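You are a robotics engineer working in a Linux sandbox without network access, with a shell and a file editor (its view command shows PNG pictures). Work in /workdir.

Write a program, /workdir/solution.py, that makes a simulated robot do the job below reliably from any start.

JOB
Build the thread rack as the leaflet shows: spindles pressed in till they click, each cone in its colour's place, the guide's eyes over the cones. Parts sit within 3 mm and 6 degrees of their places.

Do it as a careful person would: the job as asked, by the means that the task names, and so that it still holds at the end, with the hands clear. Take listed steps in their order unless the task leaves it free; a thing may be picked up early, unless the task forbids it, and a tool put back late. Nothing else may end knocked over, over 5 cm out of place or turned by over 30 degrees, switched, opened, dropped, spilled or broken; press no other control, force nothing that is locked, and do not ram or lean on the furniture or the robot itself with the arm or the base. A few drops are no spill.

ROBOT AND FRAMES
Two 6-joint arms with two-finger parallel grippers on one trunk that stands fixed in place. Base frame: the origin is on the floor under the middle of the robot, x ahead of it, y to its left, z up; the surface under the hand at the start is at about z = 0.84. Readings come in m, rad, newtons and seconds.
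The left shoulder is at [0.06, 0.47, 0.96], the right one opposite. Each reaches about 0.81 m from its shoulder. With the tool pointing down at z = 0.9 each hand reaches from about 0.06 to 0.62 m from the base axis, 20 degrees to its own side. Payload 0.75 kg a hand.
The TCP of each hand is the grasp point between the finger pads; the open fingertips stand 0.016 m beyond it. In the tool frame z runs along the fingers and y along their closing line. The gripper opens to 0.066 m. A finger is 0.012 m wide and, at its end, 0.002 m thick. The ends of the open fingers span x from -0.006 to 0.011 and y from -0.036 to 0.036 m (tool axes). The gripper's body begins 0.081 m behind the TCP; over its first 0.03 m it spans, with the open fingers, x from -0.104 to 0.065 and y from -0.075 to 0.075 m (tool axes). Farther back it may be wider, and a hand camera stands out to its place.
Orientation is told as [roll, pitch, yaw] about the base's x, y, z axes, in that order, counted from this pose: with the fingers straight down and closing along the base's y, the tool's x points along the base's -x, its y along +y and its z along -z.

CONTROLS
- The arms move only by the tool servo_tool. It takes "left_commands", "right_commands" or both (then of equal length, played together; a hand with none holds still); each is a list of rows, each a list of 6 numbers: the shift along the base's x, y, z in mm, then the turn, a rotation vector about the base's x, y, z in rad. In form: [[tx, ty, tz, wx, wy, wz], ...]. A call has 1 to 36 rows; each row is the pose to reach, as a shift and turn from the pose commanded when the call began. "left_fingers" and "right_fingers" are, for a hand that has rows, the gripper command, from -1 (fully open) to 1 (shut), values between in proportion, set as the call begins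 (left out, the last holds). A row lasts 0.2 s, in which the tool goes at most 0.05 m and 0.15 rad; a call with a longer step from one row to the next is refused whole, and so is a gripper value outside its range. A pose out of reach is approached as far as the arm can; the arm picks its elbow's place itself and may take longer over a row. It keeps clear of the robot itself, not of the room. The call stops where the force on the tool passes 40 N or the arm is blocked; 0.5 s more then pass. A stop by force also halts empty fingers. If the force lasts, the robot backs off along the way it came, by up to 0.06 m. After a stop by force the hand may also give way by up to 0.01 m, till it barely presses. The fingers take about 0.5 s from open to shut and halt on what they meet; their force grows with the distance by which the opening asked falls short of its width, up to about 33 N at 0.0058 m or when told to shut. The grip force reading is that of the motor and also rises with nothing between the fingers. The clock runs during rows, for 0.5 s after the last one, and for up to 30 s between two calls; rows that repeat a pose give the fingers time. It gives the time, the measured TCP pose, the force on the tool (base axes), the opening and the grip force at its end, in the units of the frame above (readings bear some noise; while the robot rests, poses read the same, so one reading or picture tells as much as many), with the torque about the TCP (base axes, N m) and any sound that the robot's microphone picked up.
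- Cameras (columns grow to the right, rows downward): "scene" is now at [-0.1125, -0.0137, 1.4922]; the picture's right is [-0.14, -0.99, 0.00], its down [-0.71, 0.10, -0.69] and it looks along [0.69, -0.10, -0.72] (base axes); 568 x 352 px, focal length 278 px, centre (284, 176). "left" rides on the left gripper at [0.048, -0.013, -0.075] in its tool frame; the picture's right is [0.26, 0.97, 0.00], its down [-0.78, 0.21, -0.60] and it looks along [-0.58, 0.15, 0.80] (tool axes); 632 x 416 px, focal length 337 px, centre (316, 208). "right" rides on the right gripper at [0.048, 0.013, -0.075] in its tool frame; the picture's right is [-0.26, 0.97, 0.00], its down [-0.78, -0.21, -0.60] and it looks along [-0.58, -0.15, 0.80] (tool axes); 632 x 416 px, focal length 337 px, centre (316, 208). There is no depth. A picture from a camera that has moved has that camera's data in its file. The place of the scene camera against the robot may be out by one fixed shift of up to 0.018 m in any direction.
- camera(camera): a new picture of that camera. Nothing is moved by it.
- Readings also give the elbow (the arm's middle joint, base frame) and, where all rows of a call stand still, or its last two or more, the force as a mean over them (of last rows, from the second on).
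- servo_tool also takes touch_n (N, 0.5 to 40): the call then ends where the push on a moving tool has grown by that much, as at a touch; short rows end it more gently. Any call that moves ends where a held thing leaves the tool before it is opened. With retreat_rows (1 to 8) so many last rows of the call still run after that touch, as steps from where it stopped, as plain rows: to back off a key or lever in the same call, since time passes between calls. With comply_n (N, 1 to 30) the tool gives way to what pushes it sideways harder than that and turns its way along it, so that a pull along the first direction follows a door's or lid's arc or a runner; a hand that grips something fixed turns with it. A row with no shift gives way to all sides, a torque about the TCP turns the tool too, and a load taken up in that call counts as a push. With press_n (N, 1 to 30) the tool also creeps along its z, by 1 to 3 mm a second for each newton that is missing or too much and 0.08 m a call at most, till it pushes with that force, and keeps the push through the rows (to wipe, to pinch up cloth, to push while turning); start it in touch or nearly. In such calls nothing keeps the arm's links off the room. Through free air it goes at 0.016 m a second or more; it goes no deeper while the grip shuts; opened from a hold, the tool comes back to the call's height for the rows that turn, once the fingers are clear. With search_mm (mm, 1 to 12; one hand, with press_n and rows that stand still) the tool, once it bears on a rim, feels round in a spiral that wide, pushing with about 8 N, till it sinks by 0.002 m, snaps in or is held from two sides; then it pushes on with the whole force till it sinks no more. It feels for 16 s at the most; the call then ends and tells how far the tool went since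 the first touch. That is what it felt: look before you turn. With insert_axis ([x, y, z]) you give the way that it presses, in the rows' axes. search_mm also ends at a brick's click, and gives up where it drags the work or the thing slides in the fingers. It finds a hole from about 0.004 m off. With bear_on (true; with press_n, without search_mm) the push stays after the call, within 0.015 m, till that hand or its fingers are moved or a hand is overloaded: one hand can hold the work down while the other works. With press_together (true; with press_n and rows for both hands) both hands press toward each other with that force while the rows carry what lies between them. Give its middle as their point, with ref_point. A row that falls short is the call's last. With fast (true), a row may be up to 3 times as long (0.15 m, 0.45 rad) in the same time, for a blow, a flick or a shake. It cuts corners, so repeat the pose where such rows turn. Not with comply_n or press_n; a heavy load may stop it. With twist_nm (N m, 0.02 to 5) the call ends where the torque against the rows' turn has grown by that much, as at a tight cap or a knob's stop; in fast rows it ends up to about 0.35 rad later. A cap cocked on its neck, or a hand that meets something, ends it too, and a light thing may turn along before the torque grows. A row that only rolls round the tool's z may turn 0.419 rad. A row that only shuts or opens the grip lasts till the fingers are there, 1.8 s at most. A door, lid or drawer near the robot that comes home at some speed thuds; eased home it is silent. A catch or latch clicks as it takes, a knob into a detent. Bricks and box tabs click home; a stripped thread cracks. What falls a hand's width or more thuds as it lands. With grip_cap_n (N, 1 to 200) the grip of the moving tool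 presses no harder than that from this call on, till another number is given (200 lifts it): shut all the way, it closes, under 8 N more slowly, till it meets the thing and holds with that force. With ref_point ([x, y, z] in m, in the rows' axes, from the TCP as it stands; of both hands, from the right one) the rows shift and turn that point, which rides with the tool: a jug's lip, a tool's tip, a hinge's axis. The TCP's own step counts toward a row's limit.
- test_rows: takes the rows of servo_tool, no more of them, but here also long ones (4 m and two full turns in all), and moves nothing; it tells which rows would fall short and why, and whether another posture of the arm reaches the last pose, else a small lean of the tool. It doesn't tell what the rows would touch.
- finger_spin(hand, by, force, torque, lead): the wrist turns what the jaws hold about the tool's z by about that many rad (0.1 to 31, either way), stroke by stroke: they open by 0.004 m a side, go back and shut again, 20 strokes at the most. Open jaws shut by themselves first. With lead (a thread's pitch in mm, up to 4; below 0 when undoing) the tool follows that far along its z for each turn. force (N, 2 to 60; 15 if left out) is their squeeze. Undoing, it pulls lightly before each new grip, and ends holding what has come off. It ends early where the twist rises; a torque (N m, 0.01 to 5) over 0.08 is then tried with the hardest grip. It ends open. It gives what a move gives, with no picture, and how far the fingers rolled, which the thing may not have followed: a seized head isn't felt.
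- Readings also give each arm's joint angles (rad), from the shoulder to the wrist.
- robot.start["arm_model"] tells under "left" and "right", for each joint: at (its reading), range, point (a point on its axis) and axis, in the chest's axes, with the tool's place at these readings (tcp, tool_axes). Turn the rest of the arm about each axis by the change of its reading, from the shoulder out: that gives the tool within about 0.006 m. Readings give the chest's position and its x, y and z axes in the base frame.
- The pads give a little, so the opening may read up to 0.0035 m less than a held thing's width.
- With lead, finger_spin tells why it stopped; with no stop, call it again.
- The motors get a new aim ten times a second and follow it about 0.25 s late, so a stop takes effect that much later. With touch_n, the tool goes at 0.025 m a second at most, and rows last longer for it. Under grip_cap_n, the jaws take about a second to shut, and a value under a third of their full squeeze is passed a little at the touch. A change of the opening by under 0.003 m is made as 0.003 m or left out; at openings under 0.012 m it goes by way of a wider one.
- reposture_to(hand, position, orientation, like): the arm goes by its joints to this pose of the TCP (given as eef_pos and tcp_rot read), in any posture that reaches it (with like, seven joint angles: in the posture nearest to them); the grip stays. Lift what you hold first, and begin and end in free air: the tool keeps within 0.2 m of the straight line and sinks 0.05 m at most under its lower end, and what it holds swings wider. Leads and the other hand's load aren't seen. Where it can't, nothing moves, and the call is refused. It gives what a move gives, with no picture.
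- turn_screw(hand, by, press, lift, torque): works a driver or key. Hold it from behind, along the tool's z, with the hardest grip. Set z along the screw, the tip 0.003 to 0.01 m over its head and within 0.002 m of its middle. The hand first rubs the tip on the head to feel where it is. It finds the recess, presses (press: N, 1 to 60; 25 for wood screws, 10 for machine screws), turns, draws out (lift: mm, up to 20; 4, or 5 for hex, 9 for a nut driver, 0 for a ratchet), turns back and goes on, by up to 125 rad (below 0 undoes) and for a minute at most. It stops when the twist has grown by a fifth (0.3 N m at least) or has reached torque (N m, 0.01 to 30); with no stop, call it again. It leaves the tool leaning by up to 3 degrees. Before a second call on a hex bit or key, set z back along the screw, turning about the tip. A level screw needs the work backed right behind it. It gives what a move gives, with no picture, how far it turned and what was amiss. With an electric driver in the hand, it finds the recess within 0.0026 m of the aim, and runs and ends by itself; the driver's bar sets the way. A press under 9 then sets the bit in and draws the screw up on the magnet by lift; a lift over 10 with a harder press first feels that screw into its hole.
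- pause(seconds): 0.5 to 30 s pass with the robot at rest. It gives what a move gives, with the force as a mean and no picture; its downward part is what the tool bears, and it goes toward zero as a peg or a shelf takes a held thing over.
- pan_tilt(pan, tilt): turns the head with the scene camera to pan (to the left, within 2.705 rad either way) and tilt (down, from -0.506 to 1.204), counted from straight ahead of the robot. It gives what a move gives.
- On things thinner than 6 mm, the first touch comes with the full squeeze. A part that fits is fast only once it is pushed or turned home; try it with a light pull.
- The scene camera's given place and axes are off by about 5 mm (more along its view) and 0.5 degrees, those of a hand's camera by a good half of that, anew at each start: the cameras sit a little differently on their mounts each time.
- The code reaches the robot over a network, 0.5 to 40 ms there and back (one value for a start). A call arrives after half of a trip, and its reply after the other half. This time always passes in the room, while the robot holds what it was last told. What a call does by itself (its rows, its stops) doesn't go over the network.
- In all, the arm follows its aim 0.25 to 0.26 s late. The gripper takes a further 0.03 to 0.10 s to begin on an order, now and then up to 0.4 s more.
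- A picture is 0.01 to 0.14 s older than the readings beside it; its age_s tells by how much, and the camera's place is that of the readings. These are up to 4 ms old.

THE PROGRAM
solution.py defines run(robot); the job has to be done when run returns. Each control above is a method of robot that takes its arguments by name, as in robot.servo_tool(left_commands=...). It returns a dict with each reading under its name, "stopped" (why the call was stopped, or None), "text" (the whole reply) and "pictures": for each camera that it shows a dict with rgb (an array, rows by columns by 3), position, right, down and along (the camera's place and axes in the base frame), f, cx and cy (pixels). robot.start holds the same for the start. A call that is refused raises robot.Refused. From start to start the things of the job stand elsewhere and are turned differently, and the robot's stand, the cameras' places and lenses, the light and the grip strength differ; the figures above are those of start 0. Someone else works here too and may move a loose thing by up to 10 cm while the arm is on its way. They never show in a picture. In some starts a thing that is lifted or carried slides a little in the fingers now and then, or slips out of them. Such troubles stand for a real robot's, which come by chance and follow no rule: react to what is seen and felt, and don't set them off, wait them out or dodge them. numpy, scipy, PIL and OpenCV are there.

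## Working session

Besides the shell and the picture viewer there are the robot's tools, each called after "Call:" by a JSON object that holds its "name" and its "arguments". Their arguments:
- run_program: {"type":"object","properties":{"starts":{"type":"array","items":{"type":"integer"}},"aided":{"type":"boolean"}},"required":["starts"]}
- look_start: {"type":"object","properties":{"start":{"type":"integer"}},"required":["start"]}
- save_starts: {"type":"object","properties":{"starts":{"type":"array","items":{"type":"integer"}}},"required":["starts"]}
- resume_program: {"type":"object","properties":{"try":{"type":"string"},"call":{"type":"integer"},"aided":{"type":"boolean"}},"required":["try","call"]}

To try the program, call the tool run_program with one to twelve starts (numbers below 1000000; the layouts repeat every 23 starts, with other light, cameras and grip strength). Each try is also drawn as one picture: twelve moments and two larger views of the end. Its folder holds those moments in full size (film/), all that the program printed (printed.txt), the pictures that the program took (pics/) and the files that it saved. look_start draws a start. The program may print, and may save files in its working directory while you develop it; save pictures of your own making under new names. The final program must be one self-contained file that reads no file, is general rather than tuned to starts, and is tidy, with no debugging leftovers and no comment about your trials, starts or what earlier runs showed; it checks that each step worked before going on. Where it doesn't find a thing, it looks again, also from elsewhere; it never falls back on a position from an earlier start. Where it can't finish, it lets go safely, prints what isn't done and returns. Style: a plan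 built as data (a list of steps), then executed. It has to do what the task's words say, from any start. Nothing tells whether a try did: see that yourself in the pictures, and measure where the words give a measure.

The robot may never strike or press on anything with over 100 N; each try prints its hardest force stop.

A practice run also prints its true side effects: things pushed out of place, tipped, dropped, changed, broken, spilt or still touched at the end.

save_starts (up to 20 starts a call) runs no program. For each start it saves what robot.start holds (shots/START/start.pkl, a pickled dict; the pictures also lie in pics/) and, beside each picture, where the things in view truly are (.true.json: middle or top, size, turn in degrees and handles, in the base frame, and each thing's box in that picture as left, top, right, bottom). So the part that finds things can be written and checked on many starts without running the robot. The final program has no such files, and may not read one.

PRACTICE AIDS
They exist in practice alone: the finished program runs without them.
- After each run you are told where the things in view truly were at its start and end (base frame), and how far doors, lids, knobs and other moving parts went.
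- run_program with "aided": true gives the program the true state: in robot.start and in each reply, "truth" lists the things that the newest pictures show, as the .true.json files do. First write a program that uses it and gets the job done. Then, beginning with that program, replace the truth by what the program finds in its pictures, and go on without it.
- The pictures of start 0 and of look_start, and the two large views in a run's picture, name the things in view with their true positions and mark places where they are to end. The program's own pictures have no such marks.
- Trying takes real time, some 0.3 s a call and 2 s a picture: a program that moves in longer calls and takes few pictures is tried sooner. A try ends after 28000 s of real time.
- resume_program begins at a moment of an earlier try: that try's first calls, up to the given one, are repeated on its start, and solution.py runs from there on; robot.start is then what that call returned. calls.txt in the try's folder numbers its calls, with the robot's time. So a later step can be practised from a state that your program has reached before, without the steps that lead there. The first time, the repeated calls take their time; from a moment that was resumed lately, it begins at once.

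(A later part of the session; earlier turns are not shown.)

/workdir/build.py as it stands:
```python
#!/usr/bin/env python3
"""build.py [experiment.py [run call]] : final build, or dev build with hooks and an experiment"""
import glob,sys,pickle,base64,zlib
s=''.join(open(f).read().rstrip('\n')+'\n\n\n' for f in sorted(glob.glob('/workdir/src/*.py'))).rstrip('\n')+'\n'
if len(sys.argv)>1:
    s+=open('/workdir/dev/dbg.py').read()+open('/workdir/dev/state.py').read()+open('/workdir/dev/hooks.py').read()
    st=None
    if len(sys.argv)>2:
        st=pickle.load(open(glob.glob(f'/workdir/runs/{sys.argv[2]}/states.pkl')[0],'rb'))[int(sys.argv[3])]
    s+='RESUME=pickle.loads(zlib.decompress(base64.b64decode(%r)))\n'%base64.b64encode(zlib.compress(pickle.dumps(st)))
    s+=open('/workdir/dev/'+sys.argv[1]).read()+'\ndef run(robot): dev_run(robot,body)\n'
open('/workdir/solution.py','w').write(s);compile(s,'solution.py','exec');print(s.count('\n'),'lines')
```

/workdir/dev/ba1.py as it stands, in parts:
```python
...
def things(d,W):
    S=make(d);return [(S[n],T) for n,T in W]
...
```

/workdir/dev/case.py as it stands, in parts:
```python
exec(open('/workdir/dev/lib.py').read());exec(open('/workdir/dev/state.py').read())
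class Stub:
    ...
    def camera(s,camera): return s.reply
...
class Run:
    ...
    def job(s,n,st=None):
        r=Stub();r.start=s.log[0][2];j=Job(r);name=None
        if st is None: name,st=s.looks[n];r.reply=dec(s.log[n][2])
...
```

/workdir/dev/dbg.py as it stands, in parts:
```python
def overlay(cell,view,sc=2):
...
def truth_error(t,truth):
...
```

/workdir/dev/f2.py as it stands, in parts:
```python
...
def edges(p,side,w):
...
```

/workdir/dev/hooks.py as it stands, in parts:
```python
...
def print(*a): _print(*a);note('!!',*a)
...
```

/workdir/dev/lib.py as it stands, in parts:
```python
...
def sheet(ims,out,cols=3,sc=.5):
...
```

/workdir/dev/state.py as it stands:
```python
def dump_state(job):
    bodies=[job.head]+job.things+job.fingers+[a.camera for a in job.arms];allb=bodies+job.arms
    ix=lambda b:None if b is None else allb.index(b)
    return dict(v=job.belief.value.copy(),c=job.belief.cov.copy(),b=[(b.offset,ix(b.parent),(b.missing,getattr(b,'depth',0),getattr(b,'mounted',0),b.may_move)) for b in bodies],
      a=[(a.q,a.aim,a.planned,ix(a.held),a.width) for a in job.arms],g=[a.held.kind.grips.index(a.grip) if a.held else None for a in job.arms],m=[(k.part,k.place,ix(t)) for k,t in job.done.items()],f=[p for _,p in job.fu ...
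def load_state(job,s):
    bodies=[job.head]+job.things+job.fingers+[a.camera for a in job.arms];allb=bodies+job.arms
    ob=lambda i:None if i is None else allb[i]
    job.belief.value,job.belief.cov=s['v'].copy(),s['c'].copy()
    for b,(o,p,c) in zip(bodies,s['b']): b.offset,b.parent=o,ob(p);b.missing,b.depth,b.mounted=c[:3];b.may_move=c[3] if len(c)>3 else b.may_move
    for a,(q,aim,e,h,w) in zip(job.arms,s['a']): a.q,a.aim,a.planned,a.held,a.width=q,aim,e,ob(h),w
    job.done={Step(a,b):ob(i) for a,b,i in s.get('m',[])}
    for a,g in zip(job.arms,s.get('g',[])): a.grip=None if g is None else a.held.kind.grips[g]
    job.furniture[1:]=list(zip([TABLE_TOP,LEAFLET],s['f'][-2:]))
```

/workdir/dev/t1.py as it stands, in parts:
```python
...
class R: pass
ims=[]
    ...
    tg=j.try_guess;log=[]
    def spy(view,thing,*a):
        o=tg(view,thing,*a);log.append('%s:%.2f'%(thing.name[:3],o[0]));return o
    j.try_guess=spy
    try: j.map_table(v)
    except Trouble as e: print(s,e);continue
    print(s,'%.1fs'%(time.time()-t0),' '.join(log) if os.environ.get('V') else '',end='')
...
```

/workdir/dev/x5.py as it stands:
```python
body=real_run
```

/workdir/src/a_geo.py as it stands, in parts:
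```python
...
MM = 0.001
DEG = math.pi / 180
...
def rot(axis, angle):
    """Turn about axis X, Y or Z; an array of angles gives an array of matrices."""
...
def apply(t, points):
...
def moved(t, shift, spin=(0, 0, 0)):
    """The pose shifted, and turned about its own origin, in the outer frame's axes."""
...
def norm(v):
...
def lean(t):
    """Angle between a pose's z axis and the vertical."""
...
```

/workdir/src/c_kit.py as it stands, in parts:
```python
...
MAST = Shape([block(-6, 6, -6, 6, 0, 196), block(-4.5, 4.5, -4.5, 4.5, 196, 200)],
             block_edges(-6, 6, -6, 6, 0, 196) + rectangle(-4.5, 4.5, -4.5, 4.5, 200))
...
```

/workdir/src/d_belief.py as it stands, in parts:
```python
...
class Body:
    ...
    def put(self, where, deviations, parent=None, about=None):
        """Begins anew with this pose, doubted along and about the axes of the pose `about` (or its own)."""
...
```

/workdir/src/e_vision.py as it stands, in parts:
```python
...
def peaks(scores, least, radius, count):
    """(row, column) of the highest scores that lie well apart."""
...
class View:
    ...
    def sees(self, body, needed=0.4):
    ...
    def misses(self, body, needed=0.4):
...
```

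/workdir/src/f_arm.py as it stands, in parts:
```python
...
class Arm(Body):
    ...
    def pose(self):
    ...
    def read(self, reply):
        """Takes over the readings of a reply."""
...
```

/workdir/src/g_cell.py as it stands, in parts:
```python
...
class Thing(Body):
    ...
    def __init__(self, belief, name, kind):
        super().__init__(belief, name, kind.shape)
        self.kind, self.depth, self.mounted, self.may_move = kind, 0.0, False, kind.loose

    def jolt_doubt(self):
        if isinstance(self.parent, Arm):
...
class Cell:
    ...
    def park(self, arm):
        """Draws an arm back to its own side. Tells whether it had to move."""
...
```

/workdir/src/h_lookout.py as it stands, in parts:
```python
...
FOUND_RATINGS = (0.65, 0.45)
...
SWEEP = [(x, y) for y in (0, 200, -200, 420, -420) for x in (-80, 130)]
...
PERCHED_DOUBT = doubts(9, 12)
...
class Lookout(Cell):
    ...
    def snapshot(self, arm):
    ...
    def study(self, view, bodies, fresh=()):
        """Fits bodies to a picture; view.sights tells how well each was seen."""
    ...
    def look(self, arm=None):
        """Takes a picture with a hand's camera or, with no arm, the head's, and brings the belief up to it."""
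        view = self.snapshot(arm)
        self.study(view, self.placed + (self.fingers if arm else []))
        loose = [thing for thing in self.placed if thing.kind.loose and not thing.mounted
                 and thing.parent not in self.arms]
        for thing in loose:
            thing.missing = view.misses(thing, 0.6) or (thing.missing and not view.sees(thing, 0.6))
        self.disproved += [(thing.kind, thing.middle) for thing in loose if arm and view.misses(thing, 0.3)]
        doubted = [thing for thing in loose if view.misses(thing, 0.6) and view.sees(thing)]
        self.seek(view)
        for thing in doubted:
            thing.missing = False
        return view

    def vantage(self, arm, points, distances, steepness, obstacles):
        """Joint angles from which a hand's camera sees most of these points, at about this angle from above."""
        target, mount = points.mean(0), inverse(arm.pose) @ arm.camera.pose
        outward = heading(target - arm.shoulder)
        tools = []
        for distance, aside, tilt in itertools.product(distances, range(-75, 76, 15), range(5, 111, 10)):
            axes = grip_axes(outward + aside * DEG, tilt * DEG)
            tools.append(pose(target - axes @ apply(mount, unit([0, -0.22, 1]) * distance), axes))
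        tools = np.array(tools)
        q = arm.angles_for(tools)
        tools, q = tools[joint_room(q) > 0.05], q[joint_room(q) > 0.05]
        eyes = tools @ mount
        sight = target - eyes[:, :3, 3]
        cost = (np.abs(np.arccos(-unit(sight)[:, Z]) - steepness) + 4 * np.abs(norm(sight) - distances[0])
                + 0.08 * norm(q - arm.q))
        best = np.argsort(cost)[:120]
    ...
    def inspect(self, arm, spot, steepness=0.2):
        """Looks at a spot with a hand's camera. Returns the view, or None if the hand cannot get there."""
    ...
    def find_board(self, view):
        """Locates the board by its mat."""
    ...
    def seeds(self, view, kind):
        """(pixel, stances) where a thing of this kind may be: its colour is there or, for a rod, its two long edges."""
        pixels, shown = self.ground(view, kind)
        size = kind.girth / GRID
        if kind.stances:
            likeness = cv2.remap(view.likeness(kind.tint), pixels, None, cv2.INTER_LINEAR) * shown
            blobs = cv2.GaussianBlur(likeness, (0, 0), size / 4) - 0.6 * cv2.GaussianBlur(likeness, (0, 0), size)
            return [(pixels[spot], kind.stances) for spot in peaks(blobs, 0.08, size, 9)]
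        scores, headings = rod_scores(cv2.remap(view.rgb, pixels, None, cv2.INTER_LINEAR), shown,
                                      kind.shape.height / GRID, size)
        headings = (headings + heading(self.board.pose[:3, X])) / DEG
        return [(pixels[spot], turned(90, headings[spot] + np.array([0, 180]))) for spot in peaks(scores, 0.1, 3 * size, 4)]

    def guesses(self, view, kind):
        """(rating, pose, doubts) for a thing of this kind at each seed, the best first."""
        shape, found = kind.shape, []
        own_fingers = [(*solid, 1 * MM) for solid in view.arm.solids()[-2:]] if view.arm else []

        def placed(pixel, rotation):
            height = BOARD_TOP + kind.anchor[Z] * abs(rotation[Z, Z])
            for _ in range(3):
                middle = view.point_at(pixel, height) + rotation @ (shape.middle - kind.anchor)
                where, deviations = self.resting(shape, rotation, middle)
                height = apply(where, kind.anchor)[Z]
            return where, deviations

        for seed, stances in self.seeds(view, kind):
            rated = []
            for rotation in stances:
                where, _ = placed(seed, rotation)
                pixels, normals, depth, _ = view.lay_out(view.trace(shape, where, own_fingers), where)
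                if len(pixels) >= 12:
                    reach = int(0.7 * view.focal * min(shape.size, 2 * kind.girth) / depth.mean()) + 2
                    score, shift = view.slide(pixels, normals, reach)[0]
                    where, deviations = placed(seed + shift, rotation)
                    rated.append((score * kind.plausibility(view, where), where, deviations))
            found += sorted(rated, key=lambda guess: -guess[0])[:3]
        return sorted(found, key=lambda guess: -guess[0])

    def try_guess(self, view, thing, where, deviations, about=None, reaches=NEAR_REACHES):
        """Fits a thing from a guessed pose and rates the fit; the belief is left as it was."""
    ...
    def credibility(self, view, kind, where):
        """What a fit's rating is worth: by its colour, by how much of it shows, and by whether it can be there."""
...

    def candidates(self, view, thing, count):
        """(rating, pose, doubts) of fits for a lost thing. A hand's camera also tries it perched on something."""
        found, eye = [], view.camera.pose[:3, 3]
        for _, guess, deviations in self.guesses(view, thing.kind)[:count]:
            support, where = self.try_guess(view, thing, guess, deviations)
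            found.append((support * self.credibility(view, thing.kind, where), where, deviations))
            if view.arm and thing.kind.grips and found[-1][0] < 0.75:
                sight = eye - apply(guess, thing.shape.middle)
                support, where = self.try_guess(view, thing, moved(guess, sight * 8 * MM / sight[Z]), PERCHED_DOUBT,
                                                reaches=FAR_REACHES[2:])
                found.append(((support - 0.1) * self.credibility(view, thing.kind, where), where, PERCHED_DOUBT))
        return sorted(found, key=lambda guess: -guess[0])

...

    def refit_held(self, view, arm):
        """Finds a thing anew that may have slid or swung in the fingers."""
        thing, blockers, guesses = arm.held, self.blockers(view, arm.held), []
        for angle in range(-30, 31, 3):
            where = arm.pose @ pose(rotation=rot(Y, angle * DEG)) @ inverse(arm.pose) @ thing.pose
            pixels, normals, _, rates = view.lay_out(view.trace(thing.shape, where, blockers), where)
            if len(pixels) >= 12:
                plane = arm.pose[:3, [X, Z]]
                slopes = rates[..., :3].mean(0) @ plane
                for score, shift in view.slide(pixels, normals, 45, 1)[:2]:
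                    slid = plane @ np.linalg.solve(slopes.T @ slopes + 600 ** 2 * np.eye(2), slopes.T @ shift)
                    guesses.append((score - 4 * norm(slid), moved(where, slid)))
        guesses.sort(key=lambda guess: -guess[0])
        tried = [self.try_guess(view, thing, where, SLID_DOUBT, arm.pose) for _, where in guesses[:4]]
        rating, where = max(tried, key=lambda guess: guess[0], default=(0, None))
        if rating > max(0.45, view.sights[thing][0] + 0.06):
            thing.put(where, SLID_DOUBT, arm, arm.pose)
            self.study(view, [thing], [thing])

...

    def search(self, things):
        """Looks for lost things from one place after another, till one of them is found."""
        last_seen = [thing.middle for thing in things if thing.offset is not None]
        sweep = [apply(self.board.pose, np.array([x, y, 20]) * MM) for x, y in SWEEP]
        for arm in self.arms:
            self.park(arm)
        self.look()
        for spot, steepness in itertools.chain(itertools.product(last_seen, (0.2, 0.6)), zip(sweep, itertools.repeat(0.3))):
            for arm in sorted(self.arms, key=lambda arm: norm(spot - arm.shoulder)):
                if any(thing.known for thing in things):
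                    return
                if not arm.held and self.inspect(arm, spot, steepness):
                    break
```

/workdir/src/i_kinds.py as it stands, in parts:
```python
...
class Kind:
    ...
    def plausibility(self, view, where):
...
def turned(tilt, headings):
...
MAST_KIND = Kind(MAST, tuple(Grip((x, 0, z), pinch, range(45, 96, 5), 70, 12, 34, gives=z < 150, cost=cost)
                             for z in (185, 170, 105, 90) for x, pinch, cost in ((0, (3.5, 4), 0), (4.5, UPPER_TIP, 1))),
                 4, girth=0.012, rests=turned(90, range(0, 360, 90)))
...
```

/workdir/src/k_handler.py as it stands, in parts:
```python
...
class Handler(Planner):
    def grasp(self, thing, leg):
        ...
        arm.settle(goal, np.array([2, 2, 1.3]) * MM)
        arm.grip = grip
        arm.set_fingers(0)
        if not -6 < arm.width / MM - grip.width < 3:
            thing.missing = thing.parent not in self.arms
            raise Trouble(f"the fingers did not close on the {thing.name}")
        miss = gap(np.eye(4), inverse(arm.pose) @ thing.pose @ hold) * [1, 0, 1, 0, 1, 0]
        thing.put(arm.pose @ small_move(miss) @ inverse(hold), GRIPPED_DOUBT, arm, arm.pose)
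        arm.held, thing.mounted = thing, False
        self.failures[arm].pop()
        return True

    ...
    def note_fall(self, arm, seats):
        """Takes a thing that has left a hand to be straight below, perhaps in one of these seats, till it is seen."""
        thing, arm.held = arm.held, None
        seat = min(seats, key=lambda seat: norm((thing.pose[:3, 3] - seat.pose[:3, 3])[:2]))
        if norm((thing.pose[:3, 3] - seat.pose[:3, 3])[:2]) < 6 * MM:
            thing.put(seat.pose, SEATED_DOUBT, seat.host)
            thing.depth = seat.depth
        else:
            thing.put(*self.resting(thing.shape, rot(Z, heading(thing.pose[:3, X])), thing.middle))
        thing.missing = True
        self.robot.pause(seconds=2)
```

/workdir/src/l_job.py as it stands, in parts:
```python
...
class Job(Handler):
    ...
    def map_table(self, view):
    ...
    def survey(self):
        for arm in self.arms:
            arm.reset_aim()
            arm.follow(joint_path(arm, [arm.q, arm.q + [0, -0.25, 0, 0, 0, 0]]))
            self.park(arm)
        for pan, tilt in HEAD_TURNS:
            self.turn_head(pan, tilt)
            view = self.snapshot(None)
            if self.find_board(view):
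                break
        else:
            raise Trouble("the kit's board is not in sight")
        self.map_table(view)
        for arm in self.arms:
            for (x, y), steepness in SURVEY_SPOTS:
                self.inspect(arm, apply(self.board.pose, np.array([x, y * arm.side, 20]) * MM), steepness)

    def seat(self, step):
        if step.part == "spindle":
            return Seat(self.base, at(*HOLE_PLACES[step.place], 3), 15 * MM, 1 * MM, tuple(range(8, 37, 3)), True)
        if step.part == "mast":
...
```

View /tmp/m.png

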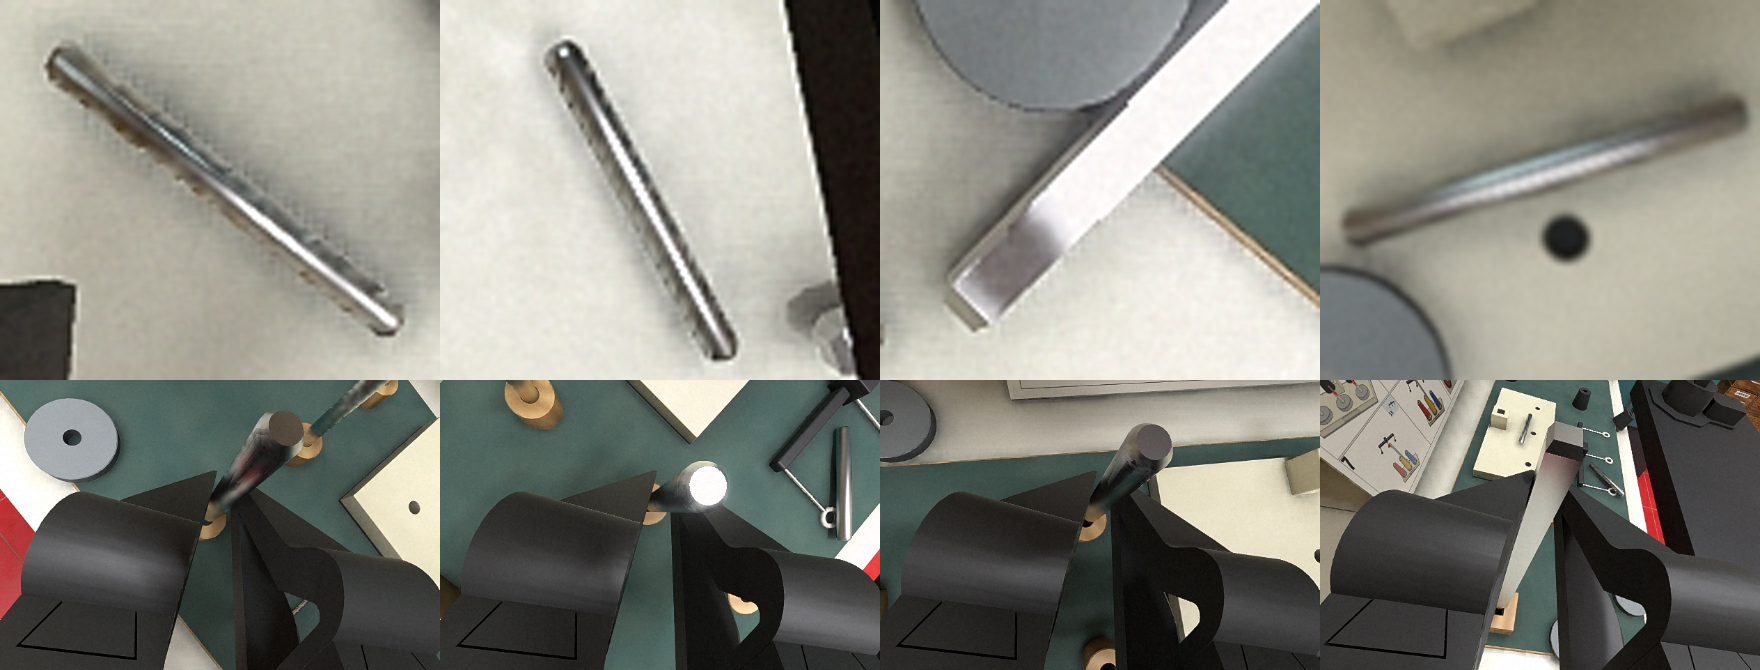

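```bash
cd /workdir; export OMP_NUM_THREADS=1 OPENBLAS_NUM_THREADS=1; python3 - <<'E'
def sub(f,a,b,n=1):
    s=open(f).read();assert s.count(a)>=1,(f,a);open(f,'w').write(s.replace(a,b) if n==0 else s.replace(a,b,n))
h='src/h_lookout.py'
sub('src/g_cell.py','''        self.kind, self.depth, self.mounted, self.may_move = kind, 0.0, False, kind.loose
''','''        self.kind, self.depth, self.mounted, self.may_move = kind, 0.0, False, kind.loose
        self.lost_at, self.right_way_round = None, 0.0
''')
sub(h,'''        for thing in loose:
            thing.missing = view.misses(thing, 0.6) or (thing.missing and not view.sees(thing, 0.6))
        self.disproved += [(thing.kind, thing.middle) for thing in loose if arm and view.misses(thing, 0.3)]
        doubted = [thing for thing in loose if view.misses(thing, 0.6) and view.sees(thing)]
        self.seek(view)
        for thing in doubted:
            thing.missing = False
        return view
''','''        for thing in loose:
            thing.missing = view.misses(thing, 0.6) or (thing.missing and not view.sees(thing, 0.6))
            if thing.missing and thing.lost_at is None:
                thing.lost_at = thing.middle
        self.disproved += [(thing.kind, thing.middle) for thing in loose if arm and view.misses(thing, 0.3)]
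        doubted = [thing for thing in loose if view.misses(thing, 0.6) and view.sees(thing)]
        self.seek(view)
        for thing in doubted:
            thing.missing = False
        for thing in loose:
            if arm and thing.known and view.sees(thing) and not thing.kind.stances and lean(thing.pose) > 45 * DEG:
                self.compare_ends(view, thing)
        return view

    def compare_ends(self, view, thing):
        """Takes a lying rod to be the other way round once the pictures, most of all the close ones, speak for it."""
        other_way = thing.pose @ pose(2 * thing.shape.middle, rot(X, math.pi))
        this, other = (self.try_guess(view, thing, where, PERCHED_DOUBT / 4)[0] for where in (thing.pose, other_way))
        thing.right_way_round += (this - other) / norm(thing.middle - view.camera.pose[:3, 3]) ** 2
        if thing.right_way_round < 0:
            thing.right_way_round *= -1
            thing.put(other_way, PERCHED_DOUBT / 3, about=pose(thing.middle))
            self.study(view, [thing], [thing])
''')
sub(h,'''        """(pixel, stances) where a thing of this kind may be: its colour is there or, for a rod, its two long edges."""''',
'''        """(pixel, stances, worth) where a thing of this kind may be: its colour is there, or a rod stands out."""''')
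sub(h,"[(pixels[spot], kind.stances) for spot","[(pixels[spot], kind.stances, 1.0) for spot")
sub(h,'''        return [(pixels[spot], turned(90, headings[spot] + np.array([0, 180]))) for spot in peaks(scores, 0.1, 3 * size, 4)]
''','''        return [(pixels[spot], turned(90, [headings[spot]]), min(1, scores[spot] / 0.42))
                for spot in peaks(scores, 0.25, 3 * size, 6)]
''')
sub(h,'''        """(rating, pose, doubts) for a thing of this kind at each seed, the best first."""''','''        """(rating, pose, doubts, worth of the seed) for a thing of this kind at each seed, the best first."""''')
sub(h,"for seed, stances in self.seeds(view, kind):","for seed, stances, worth in self.seeds(view, kind):")
sub(h,"rated.append((score * kind.plausibility(view, where), where, deviations))","rated.append((score * worth * kind.plausibility(view, where), where, deviations, worth))")
s=open(h).read();i=s.index('    def candidates');j=s.index('    def refit_held')
s=s[:i]+'''    def candidates(self, view, lost):
        """(rating, pose, doubts) of fits for lost things of one kind, the best first. They are likelier near
        where they were lost. A hand's camera also tries them perched on something."""
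        def nearness(where):
            distances = [0 if t.lost_at is None else norm(apply(where, t.shape.middle) - t.lost_at) for t in lost]
            return np.interp(min(distances), [0.12, 0.25], [1, 0.8 if thing.kind.tint else 0.6])

        found, thing = [], lost[0]
        guesses = sorted(self.guesses(view, thing.kind), key=lambda guess: -guess[0] * nearness(guess[1]))
        for _, guess, deviations, worth in guesses[:2 * len(lost) + 3]:
            support, where = self.try_guess(view, thing, guess, deviations)
            fits = [(support, where, deviations)]
            if view.arm and thing.kind.grips and support < 0.75:
                sight = view.camera.pose[:3, 3] - apply(guess, thing.shape.middle)
                support, where = self.try_guess(view, thing, moved(guess, sight * 8 * MM / sight[Z]), PERCHED_DOUBT,
                                                reaches=FAR_REACHES[2:])
                fits.append((support - 0.1, where, PERCHED_DOUBT))
            found += [(support * worth * nearness(where) * self.credibility(view, thing.kind, where), where, deviations)
                      for support, where, deviations in fits]
        return sorted(found, key=lambda guess: -guess[0])

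    def seek(self, view):
        """Seeks all lost things in a picture, first the plain ones, which may hide part of the others."""
        kinds = dict.fromkeys(thing.kind for thing in self.things if thing.kind.loose)
        for needed, kind in itertools.product(FOUND_RATINGS, kinds):
            lost = [thing for thing in self.things if thing.kind is kind and not thing.known and not thing.mounted]
            for rating, where, deviations in self.candidates(view, lost) if lost else ():
                if not lost or rating < needed or not self.credibility(view, kind, where):
                    continue
                middle = apply(where, kind.shape.middle)
                thing = min(lost, key=lambda t: 0.2 if t.offset is None else norm(t.middle - middle))
                if not view.sees(thing) or rating > view.sights[thing][0] * kind.plausibility(view, thing.pose) + 0.08:
                    lost.remove(thing)
                    thing.put(where, deviations * [4, 4, 1, 1, 1, 1], about=pose(middle))
                    thing.right_way_round = 0.0
                    self.study(view, [thing], [thing])

'''+s[j:]
s=s.replace("last_seen = [thing.middle for thing in things if thing.offset is not None]","last_seen = [thing.lost_at for thing in things if thing.lost_at is not None]")
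open(h,'w').write(s)
sub('src/k_handler.py',"arm.held, thing.mounted = thing, False","arm.held, thing.mounted, thing.lost_at = thing, False, None")
sub('src/k_handler.py',"        thing.missing = True\n        self.robot.pause","        thing.missing, thing.lost_at = True, thing.middle\n        self.robot.pause")
sub('dev/state.py',"getattr(b,'mounted',0),b.may_move)","getattr(b,'mounted',0),b.may_move,getattr(b,'lost_at',None))")
sub('dev/state.py',"b.may_move=c[3] if len(c)>3 else b.may_move","b.may_move=c[3] if len(c)>3 else b.may_move;b.lost_at=c[4] if len(c)>4 else None")
E
cat > dev/v6.py <<'E'
exec(open('/workdir/dev/case.py').read())
# v6.py run ns : detection with things lost as in the state of call REF (env)
R=Run(sys.argv[1]);ns=list(map(int,sys.argv[2].split(',')));ims=[]
ref=R.job(int(os.environ['REF']))[0] if 'REF' in os.environ else None
for n in ns:
    j,arm=R.job(n)
    for k,t in enumerate(j.things):
        if ref and ref.things[k].missing: t.lost_at=ref.things[k].middle;t.offset=None
    lost=[t for t in j.things if not t.known];t0=time.time()
    v=j.look(arm);ims.append(overlay(j,v))
    def d(t):
        e=truth_error(t,j.truth);return '%s%d/%d%s t%.0f'%(t.name[:3],v.sights[t][0]*100,v.sights[t][1],'?' if e is None else (t.middle*1000).round().astype(int) if norm(e[0])>12 else 'ok%.0f'%norm(e[0]),lean(t.pose)/DEG)
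    print(n,'%.0fs'%(time.time()-t0),' | '.join(d(t) for t in lost if t.known),'  LOST',*[t.name[:3] for t in lost if not t.known])
sheet(ims,'/tmp/m.png',2,.55)
E
cd dev; REF=122 python3 v6.py 029_start29 122,125,127,129,131,133,135,137,139,141,143; python3 - <<'E'
exec(open('/workdir/dev/case.py').read())
j,_=Run('029_start29').job(122);print([(t.name,(t.middle*1000).round()) for t in j.things if t.missing])
E
```

```text
122 11s hol94/42ok0 t0 | spi90/39ok1 t90 | spi64/44[367 170 856] t90 | mas54/116ok9 t90   LOST pad pad
125 19s pad85/141ok0 t0 | hol96/104ok1 t26 | spi53/104ok5 t90 | spi60/82[470 -92 873] t92   LOST pad spi mas
127 13s pad84/135ok0 t0 | spi60/67[373 -42 856] t90 | spi58/69[376 -44 859] t92 | spi82/101ok2 t85   LOST pad hol mas
129 12s    LOST pad pad hol spi spi spi mas
131 13s pad87/135ok0 t0 | spi57/106[521 264 856] t94 | spi76/89ok6 t90   LOST pad hol spi mas
133 11s pad86/97ok0 t0 | hol91/110ok1 t26   LOST pad spi spi mas
135 12s    LOST pad pad hol spi spi mas
137 7s spi71/108ok1 t90 | mas92/114ok7 t92   LOST pad pad hol spi
139 9s spi82/101ok2 t90 | spi86/98ok3 t93   LOST pad pad hol mas
141 11s hol89/92ok1 t26   LOST pad pad spi spi mas
143 11s    LOST pad pad hol spi spi mas
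[('pad', array([490., -28., 855.])), ('holder', array([ 462., -264.,  869.])), ('spindle', array([363.,  36., 896.])), ('spindle', array([378., 338., 885.])), ('mast', array([367., 150., 951.]))]
```

```bash
cd /workdir; export OMP_NUM_THREADS=1 OPENBLAS_NUM_THREADS=1; python3 - <<'E'
def sub(f,a,b,n=1):
    s=open(f).read();assert s.count(a)>=1,(f,a);open(f,'w').write(s.replace(a,b) if n==0 else s.replace(a,b,n))
h='src/h_lookout.py'
sub(h,'''            distances = [0 if t.lost_at is None else norm(apply(where, t.shape.middle) - t.lost_at) for t in lost]
''','''            middle = apply(where, thing.shape.middle)
            distances = [0 if t.lost_at is None else norm((middle - t.lost_at)[:2]) for t in lost]
''')
s=open('dev/t1.py').read()
s=s.replace("""    try: j.map_table(v)""","""    try: assert j.find_board(v);j.map_table(v)""").replace("except Trouble as e","except AssertionError as e").replace("def spy(view,thing,*a):","def spy(view,thing,*a,**k):").replace("tg(view,thing,*a)","tg(view,thing,*a,**k)")
open('dev/t1.py','w').write(s)
E
cd dev; (python3 v6.py 027_start40 330,334,336 ; python3 v6.py 027_start35 $(python3 -c "
exec(open('/workdir/dev/case.py').read());print(','.join(map(str,sorted(Run('027_start35').looks)[:6])))"); REF=122 python3 v6.py 029_start29 129 ) > /tmp/o1 2>&1 &
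python3 t1.py $(seq 0 22) 2>&1 | python3 -c "
import sys,re
for l in sys.stdin:
    w=l.split();bad=[m.group(0) for m in re.finditer(r'\w+(\?|\[.*?\])',l) if m.group(1)=='?' or max(abs(int(x)) for x in m.group(1)[1:-1].split())>9]
    print(*w[:2],*bad,end=' | ')
"; wait; echo; cat /tmp/o1
```

```text
0 10.1s hol? | 1 11.2s red? hol? | 2 9.9s red[-11   3   0] hol? | 3 10.6s | 4 8.8s | 5 11.1s red? hol? | 6 9.7s hol? | 7 14.8s bas[-44 -20   0] red? yel[-24  -6 -11] blu[-28  -7 -11] pad[-49 -33   1] pad[ 256 -191  -11] pad[  40 -116    1] hol[-35 -10   0] hol[180 396  -1] hol? gui? mas[  1 145   0] | 8 9.8s red[ 81 925 -41] hol? | 9 11.1s bas[-10  10   0] blu[-7 10  0] pad[-10  10  -2] pad[-11  10  -1] pad[-12  11   0] hol[-8 10  0] hol? gui[-10   9   0] mas[-11  10   0] | 10 9.2s yel[-5 11  0] pad[-10   8   0] pad[-11   9   0] pad[-7 11  0] hol? mas[-10  10   0] | 11 8.9s hol? | 12 9.5s pad[10  5 -1] pad[10  5  0] pad[10  4 -1] mas[10  3  0] | 13 10.6s bas? yel[-5 12  1] hol? | 14 | 15 12.9s bas[-11  -7   0] red[124 881 -41] yel[-12  -7   0] blu[-14  -7   0] pad[-10  -7   1] hol[-12  -7   0] hol? hol? gui[-12  -6   0] | 16 10.6s blu[ 1 10  1] hol? | 17 9.5s red[13 -3  0] hol? | 18 10.1s red? | 19 10.0s | 20 10.5s red[118 895 -41] hol? | 21 9.8s hol? | 22 11.8s hol? | 
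330 2s    LOST
334 3s pad90/42ok5 t0   LOST
Traceback (most recent call last):
  File "/workdir/dev/v6.py", line 6, in <module>
    j,arm=R.job(n)
          ~~~~~^^^
  File "<string>", line 14, in job
KeyError: 336
10 3s pad87/127ok6 t3   LOST bas blu pad pad
12 1s pad84/75ok5 t23   LOST bas blu
14 3s bas55/305ok11 t0   LOST blu
17 2s blu76/209ok4 t96   LOST
19 0s    LOST
21 1s    LOST
129 12s    LOST pad pad hol spi spi spi mas
```

```bash
cd /workdir/dev; export OMP_NUM_THREADS=1 OPENBLAS_NUM_THREADS=1; cat > /tmp/a.py <<'E'
exec(open('/workdir/dev/case.py').read())
R=Run('029_start29');ref=R.job(122)[0];j,arm=R.job(129)
for k,t in enumerate(j.things):
    if ref.things[k].missing: t.lost_at=ref.things[k].middle;t.offset=None
v=j.snapshot(arm);j.study(v,j.placed+j.fingers)
print([(t.name,(t.middle*1000).round()) for t in j.things if t.name=='spindle' and t.known])
for g in j.guesses(v,MAST_KIND): print('%.2f'%g[0],apply(g[1],MAST.middle)*1000,g[3])
for g in j.candidates(v,[j.mast]): print('%.2f'%g[0],apply(g[1],MAST.middle)*1000,j.credibility(v,MAST_KIND,g[1]))
E
python3 /tmp/a.py
```

```text
[]
0.39 [366.96 172.62 856.9 ] 1
0.07 [375.6  189.53 856.9 ] 0.8050239
0.28 [375.15 188.15 856.93] 1.0
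0.23 [376.45 188.7  863.57] 1.0
0.00 [367.99 174.55 856.9 ] 0.0
0.00 [368.49 174.22 863.82] 0.0
```

```bash
cd /workdir; export OMP_NUM_THREADS=1 OPENBLAS_NUM_THREADS=1; python3 - <<'E'
def sub(f,a,b,n=1):
    s=open(f).read();assert s.count(a)>=1,(f,a);open(f,'w').write(s.replace(a,b) if n==0 else s.replace(a,b,n))
h='src/h_lookout.py'
sub('src/g_cell.py',"self.lost_at, self.right_way_round = None, 0.0","self.lost_at, self.seen_close, self.right_way_round = None, False, 0.0")
sub(h,'''        for thing in loose:
            if arm and thing.known and view.sees(thing) and not thing.kind.stances and lean(thing.pose) > 45 * DEG:
                self.compare_ends(view, thing)
        return view
''','''        for thing in self.located if arm else ():
            thing.seen_close |= view.sees(thing, 0.6)
            if thing in loose and view.sees(thing) and not thing.kind.stances and lean(thing.pose) > 45 * DEG:
                self.compare_ends(view, thing)
        return view
''')
sub(h,"                    thing.right_way_round = 0.0\n","                    thing.seen_close, thing.right_way_round = False, 0.0\n")
s=open(h).read();i=s.index('    def search(')
s=s[:i]+'''    def inspect_in_turn(self, sights, enough):
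        """Looks at one (spot, steepness) after another with the nearest hand that gets there, till it is enough."""
        for spot, steepness in sights:
            for arm in sorted(self.arms, key=lambda arm: norm(spot - arm.shoulder)):
                if enough():
                    return
                if not arm.held and self.inspect(arm, spot, steepness):
                    break

    def search(self, things):
        """Looks for lost things from one place after another, till one of them is found."""
        for arm in self.arms:
            self.park(arm)
        self.look()
        sights = list(itertools.product([t.lost_at for t in things if t.lost_at is not None], (0.2, 0.6)))
        sights += [(apply(self.board.pose, np.array([x, y, 20]) * MM), 0.3) for x, y in SWEEP]
        self.inspect_in_turn(sights, lambda: any(thing.known for thing in things))

    def make_sure_of(self, thing):
        """Finds a thing, and has a hand's camera bear out what only the head has seen."""
        for _ in range(2):
            if not thing.known:
                self.search([thing])
            if thing.known:
                self.inspect_in_turn([(thing.middle, 0.2), (thing.middle, 0.6)],
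                                     lambda: thing.seen_close or not thing.known)
            if thing.known or thing.offset is None:
                return
'''
open(h,'w').write(s)
sub('src/l_job.py','''                self.inspect(arm, apply(self.board.pose, np.array([x, y * arm.side, 20]) * MM), steepness)
''','''                self.inspect(arm, apply(self.board.pose, np.array([x, y * arm.side, 20]) * MM), steepness)
        for thing in self.things:
            if thing.kind.stances:
                self.make_sure_of(thing)
''')
E
./build.py x5.py
```

```text
2339 lines
```

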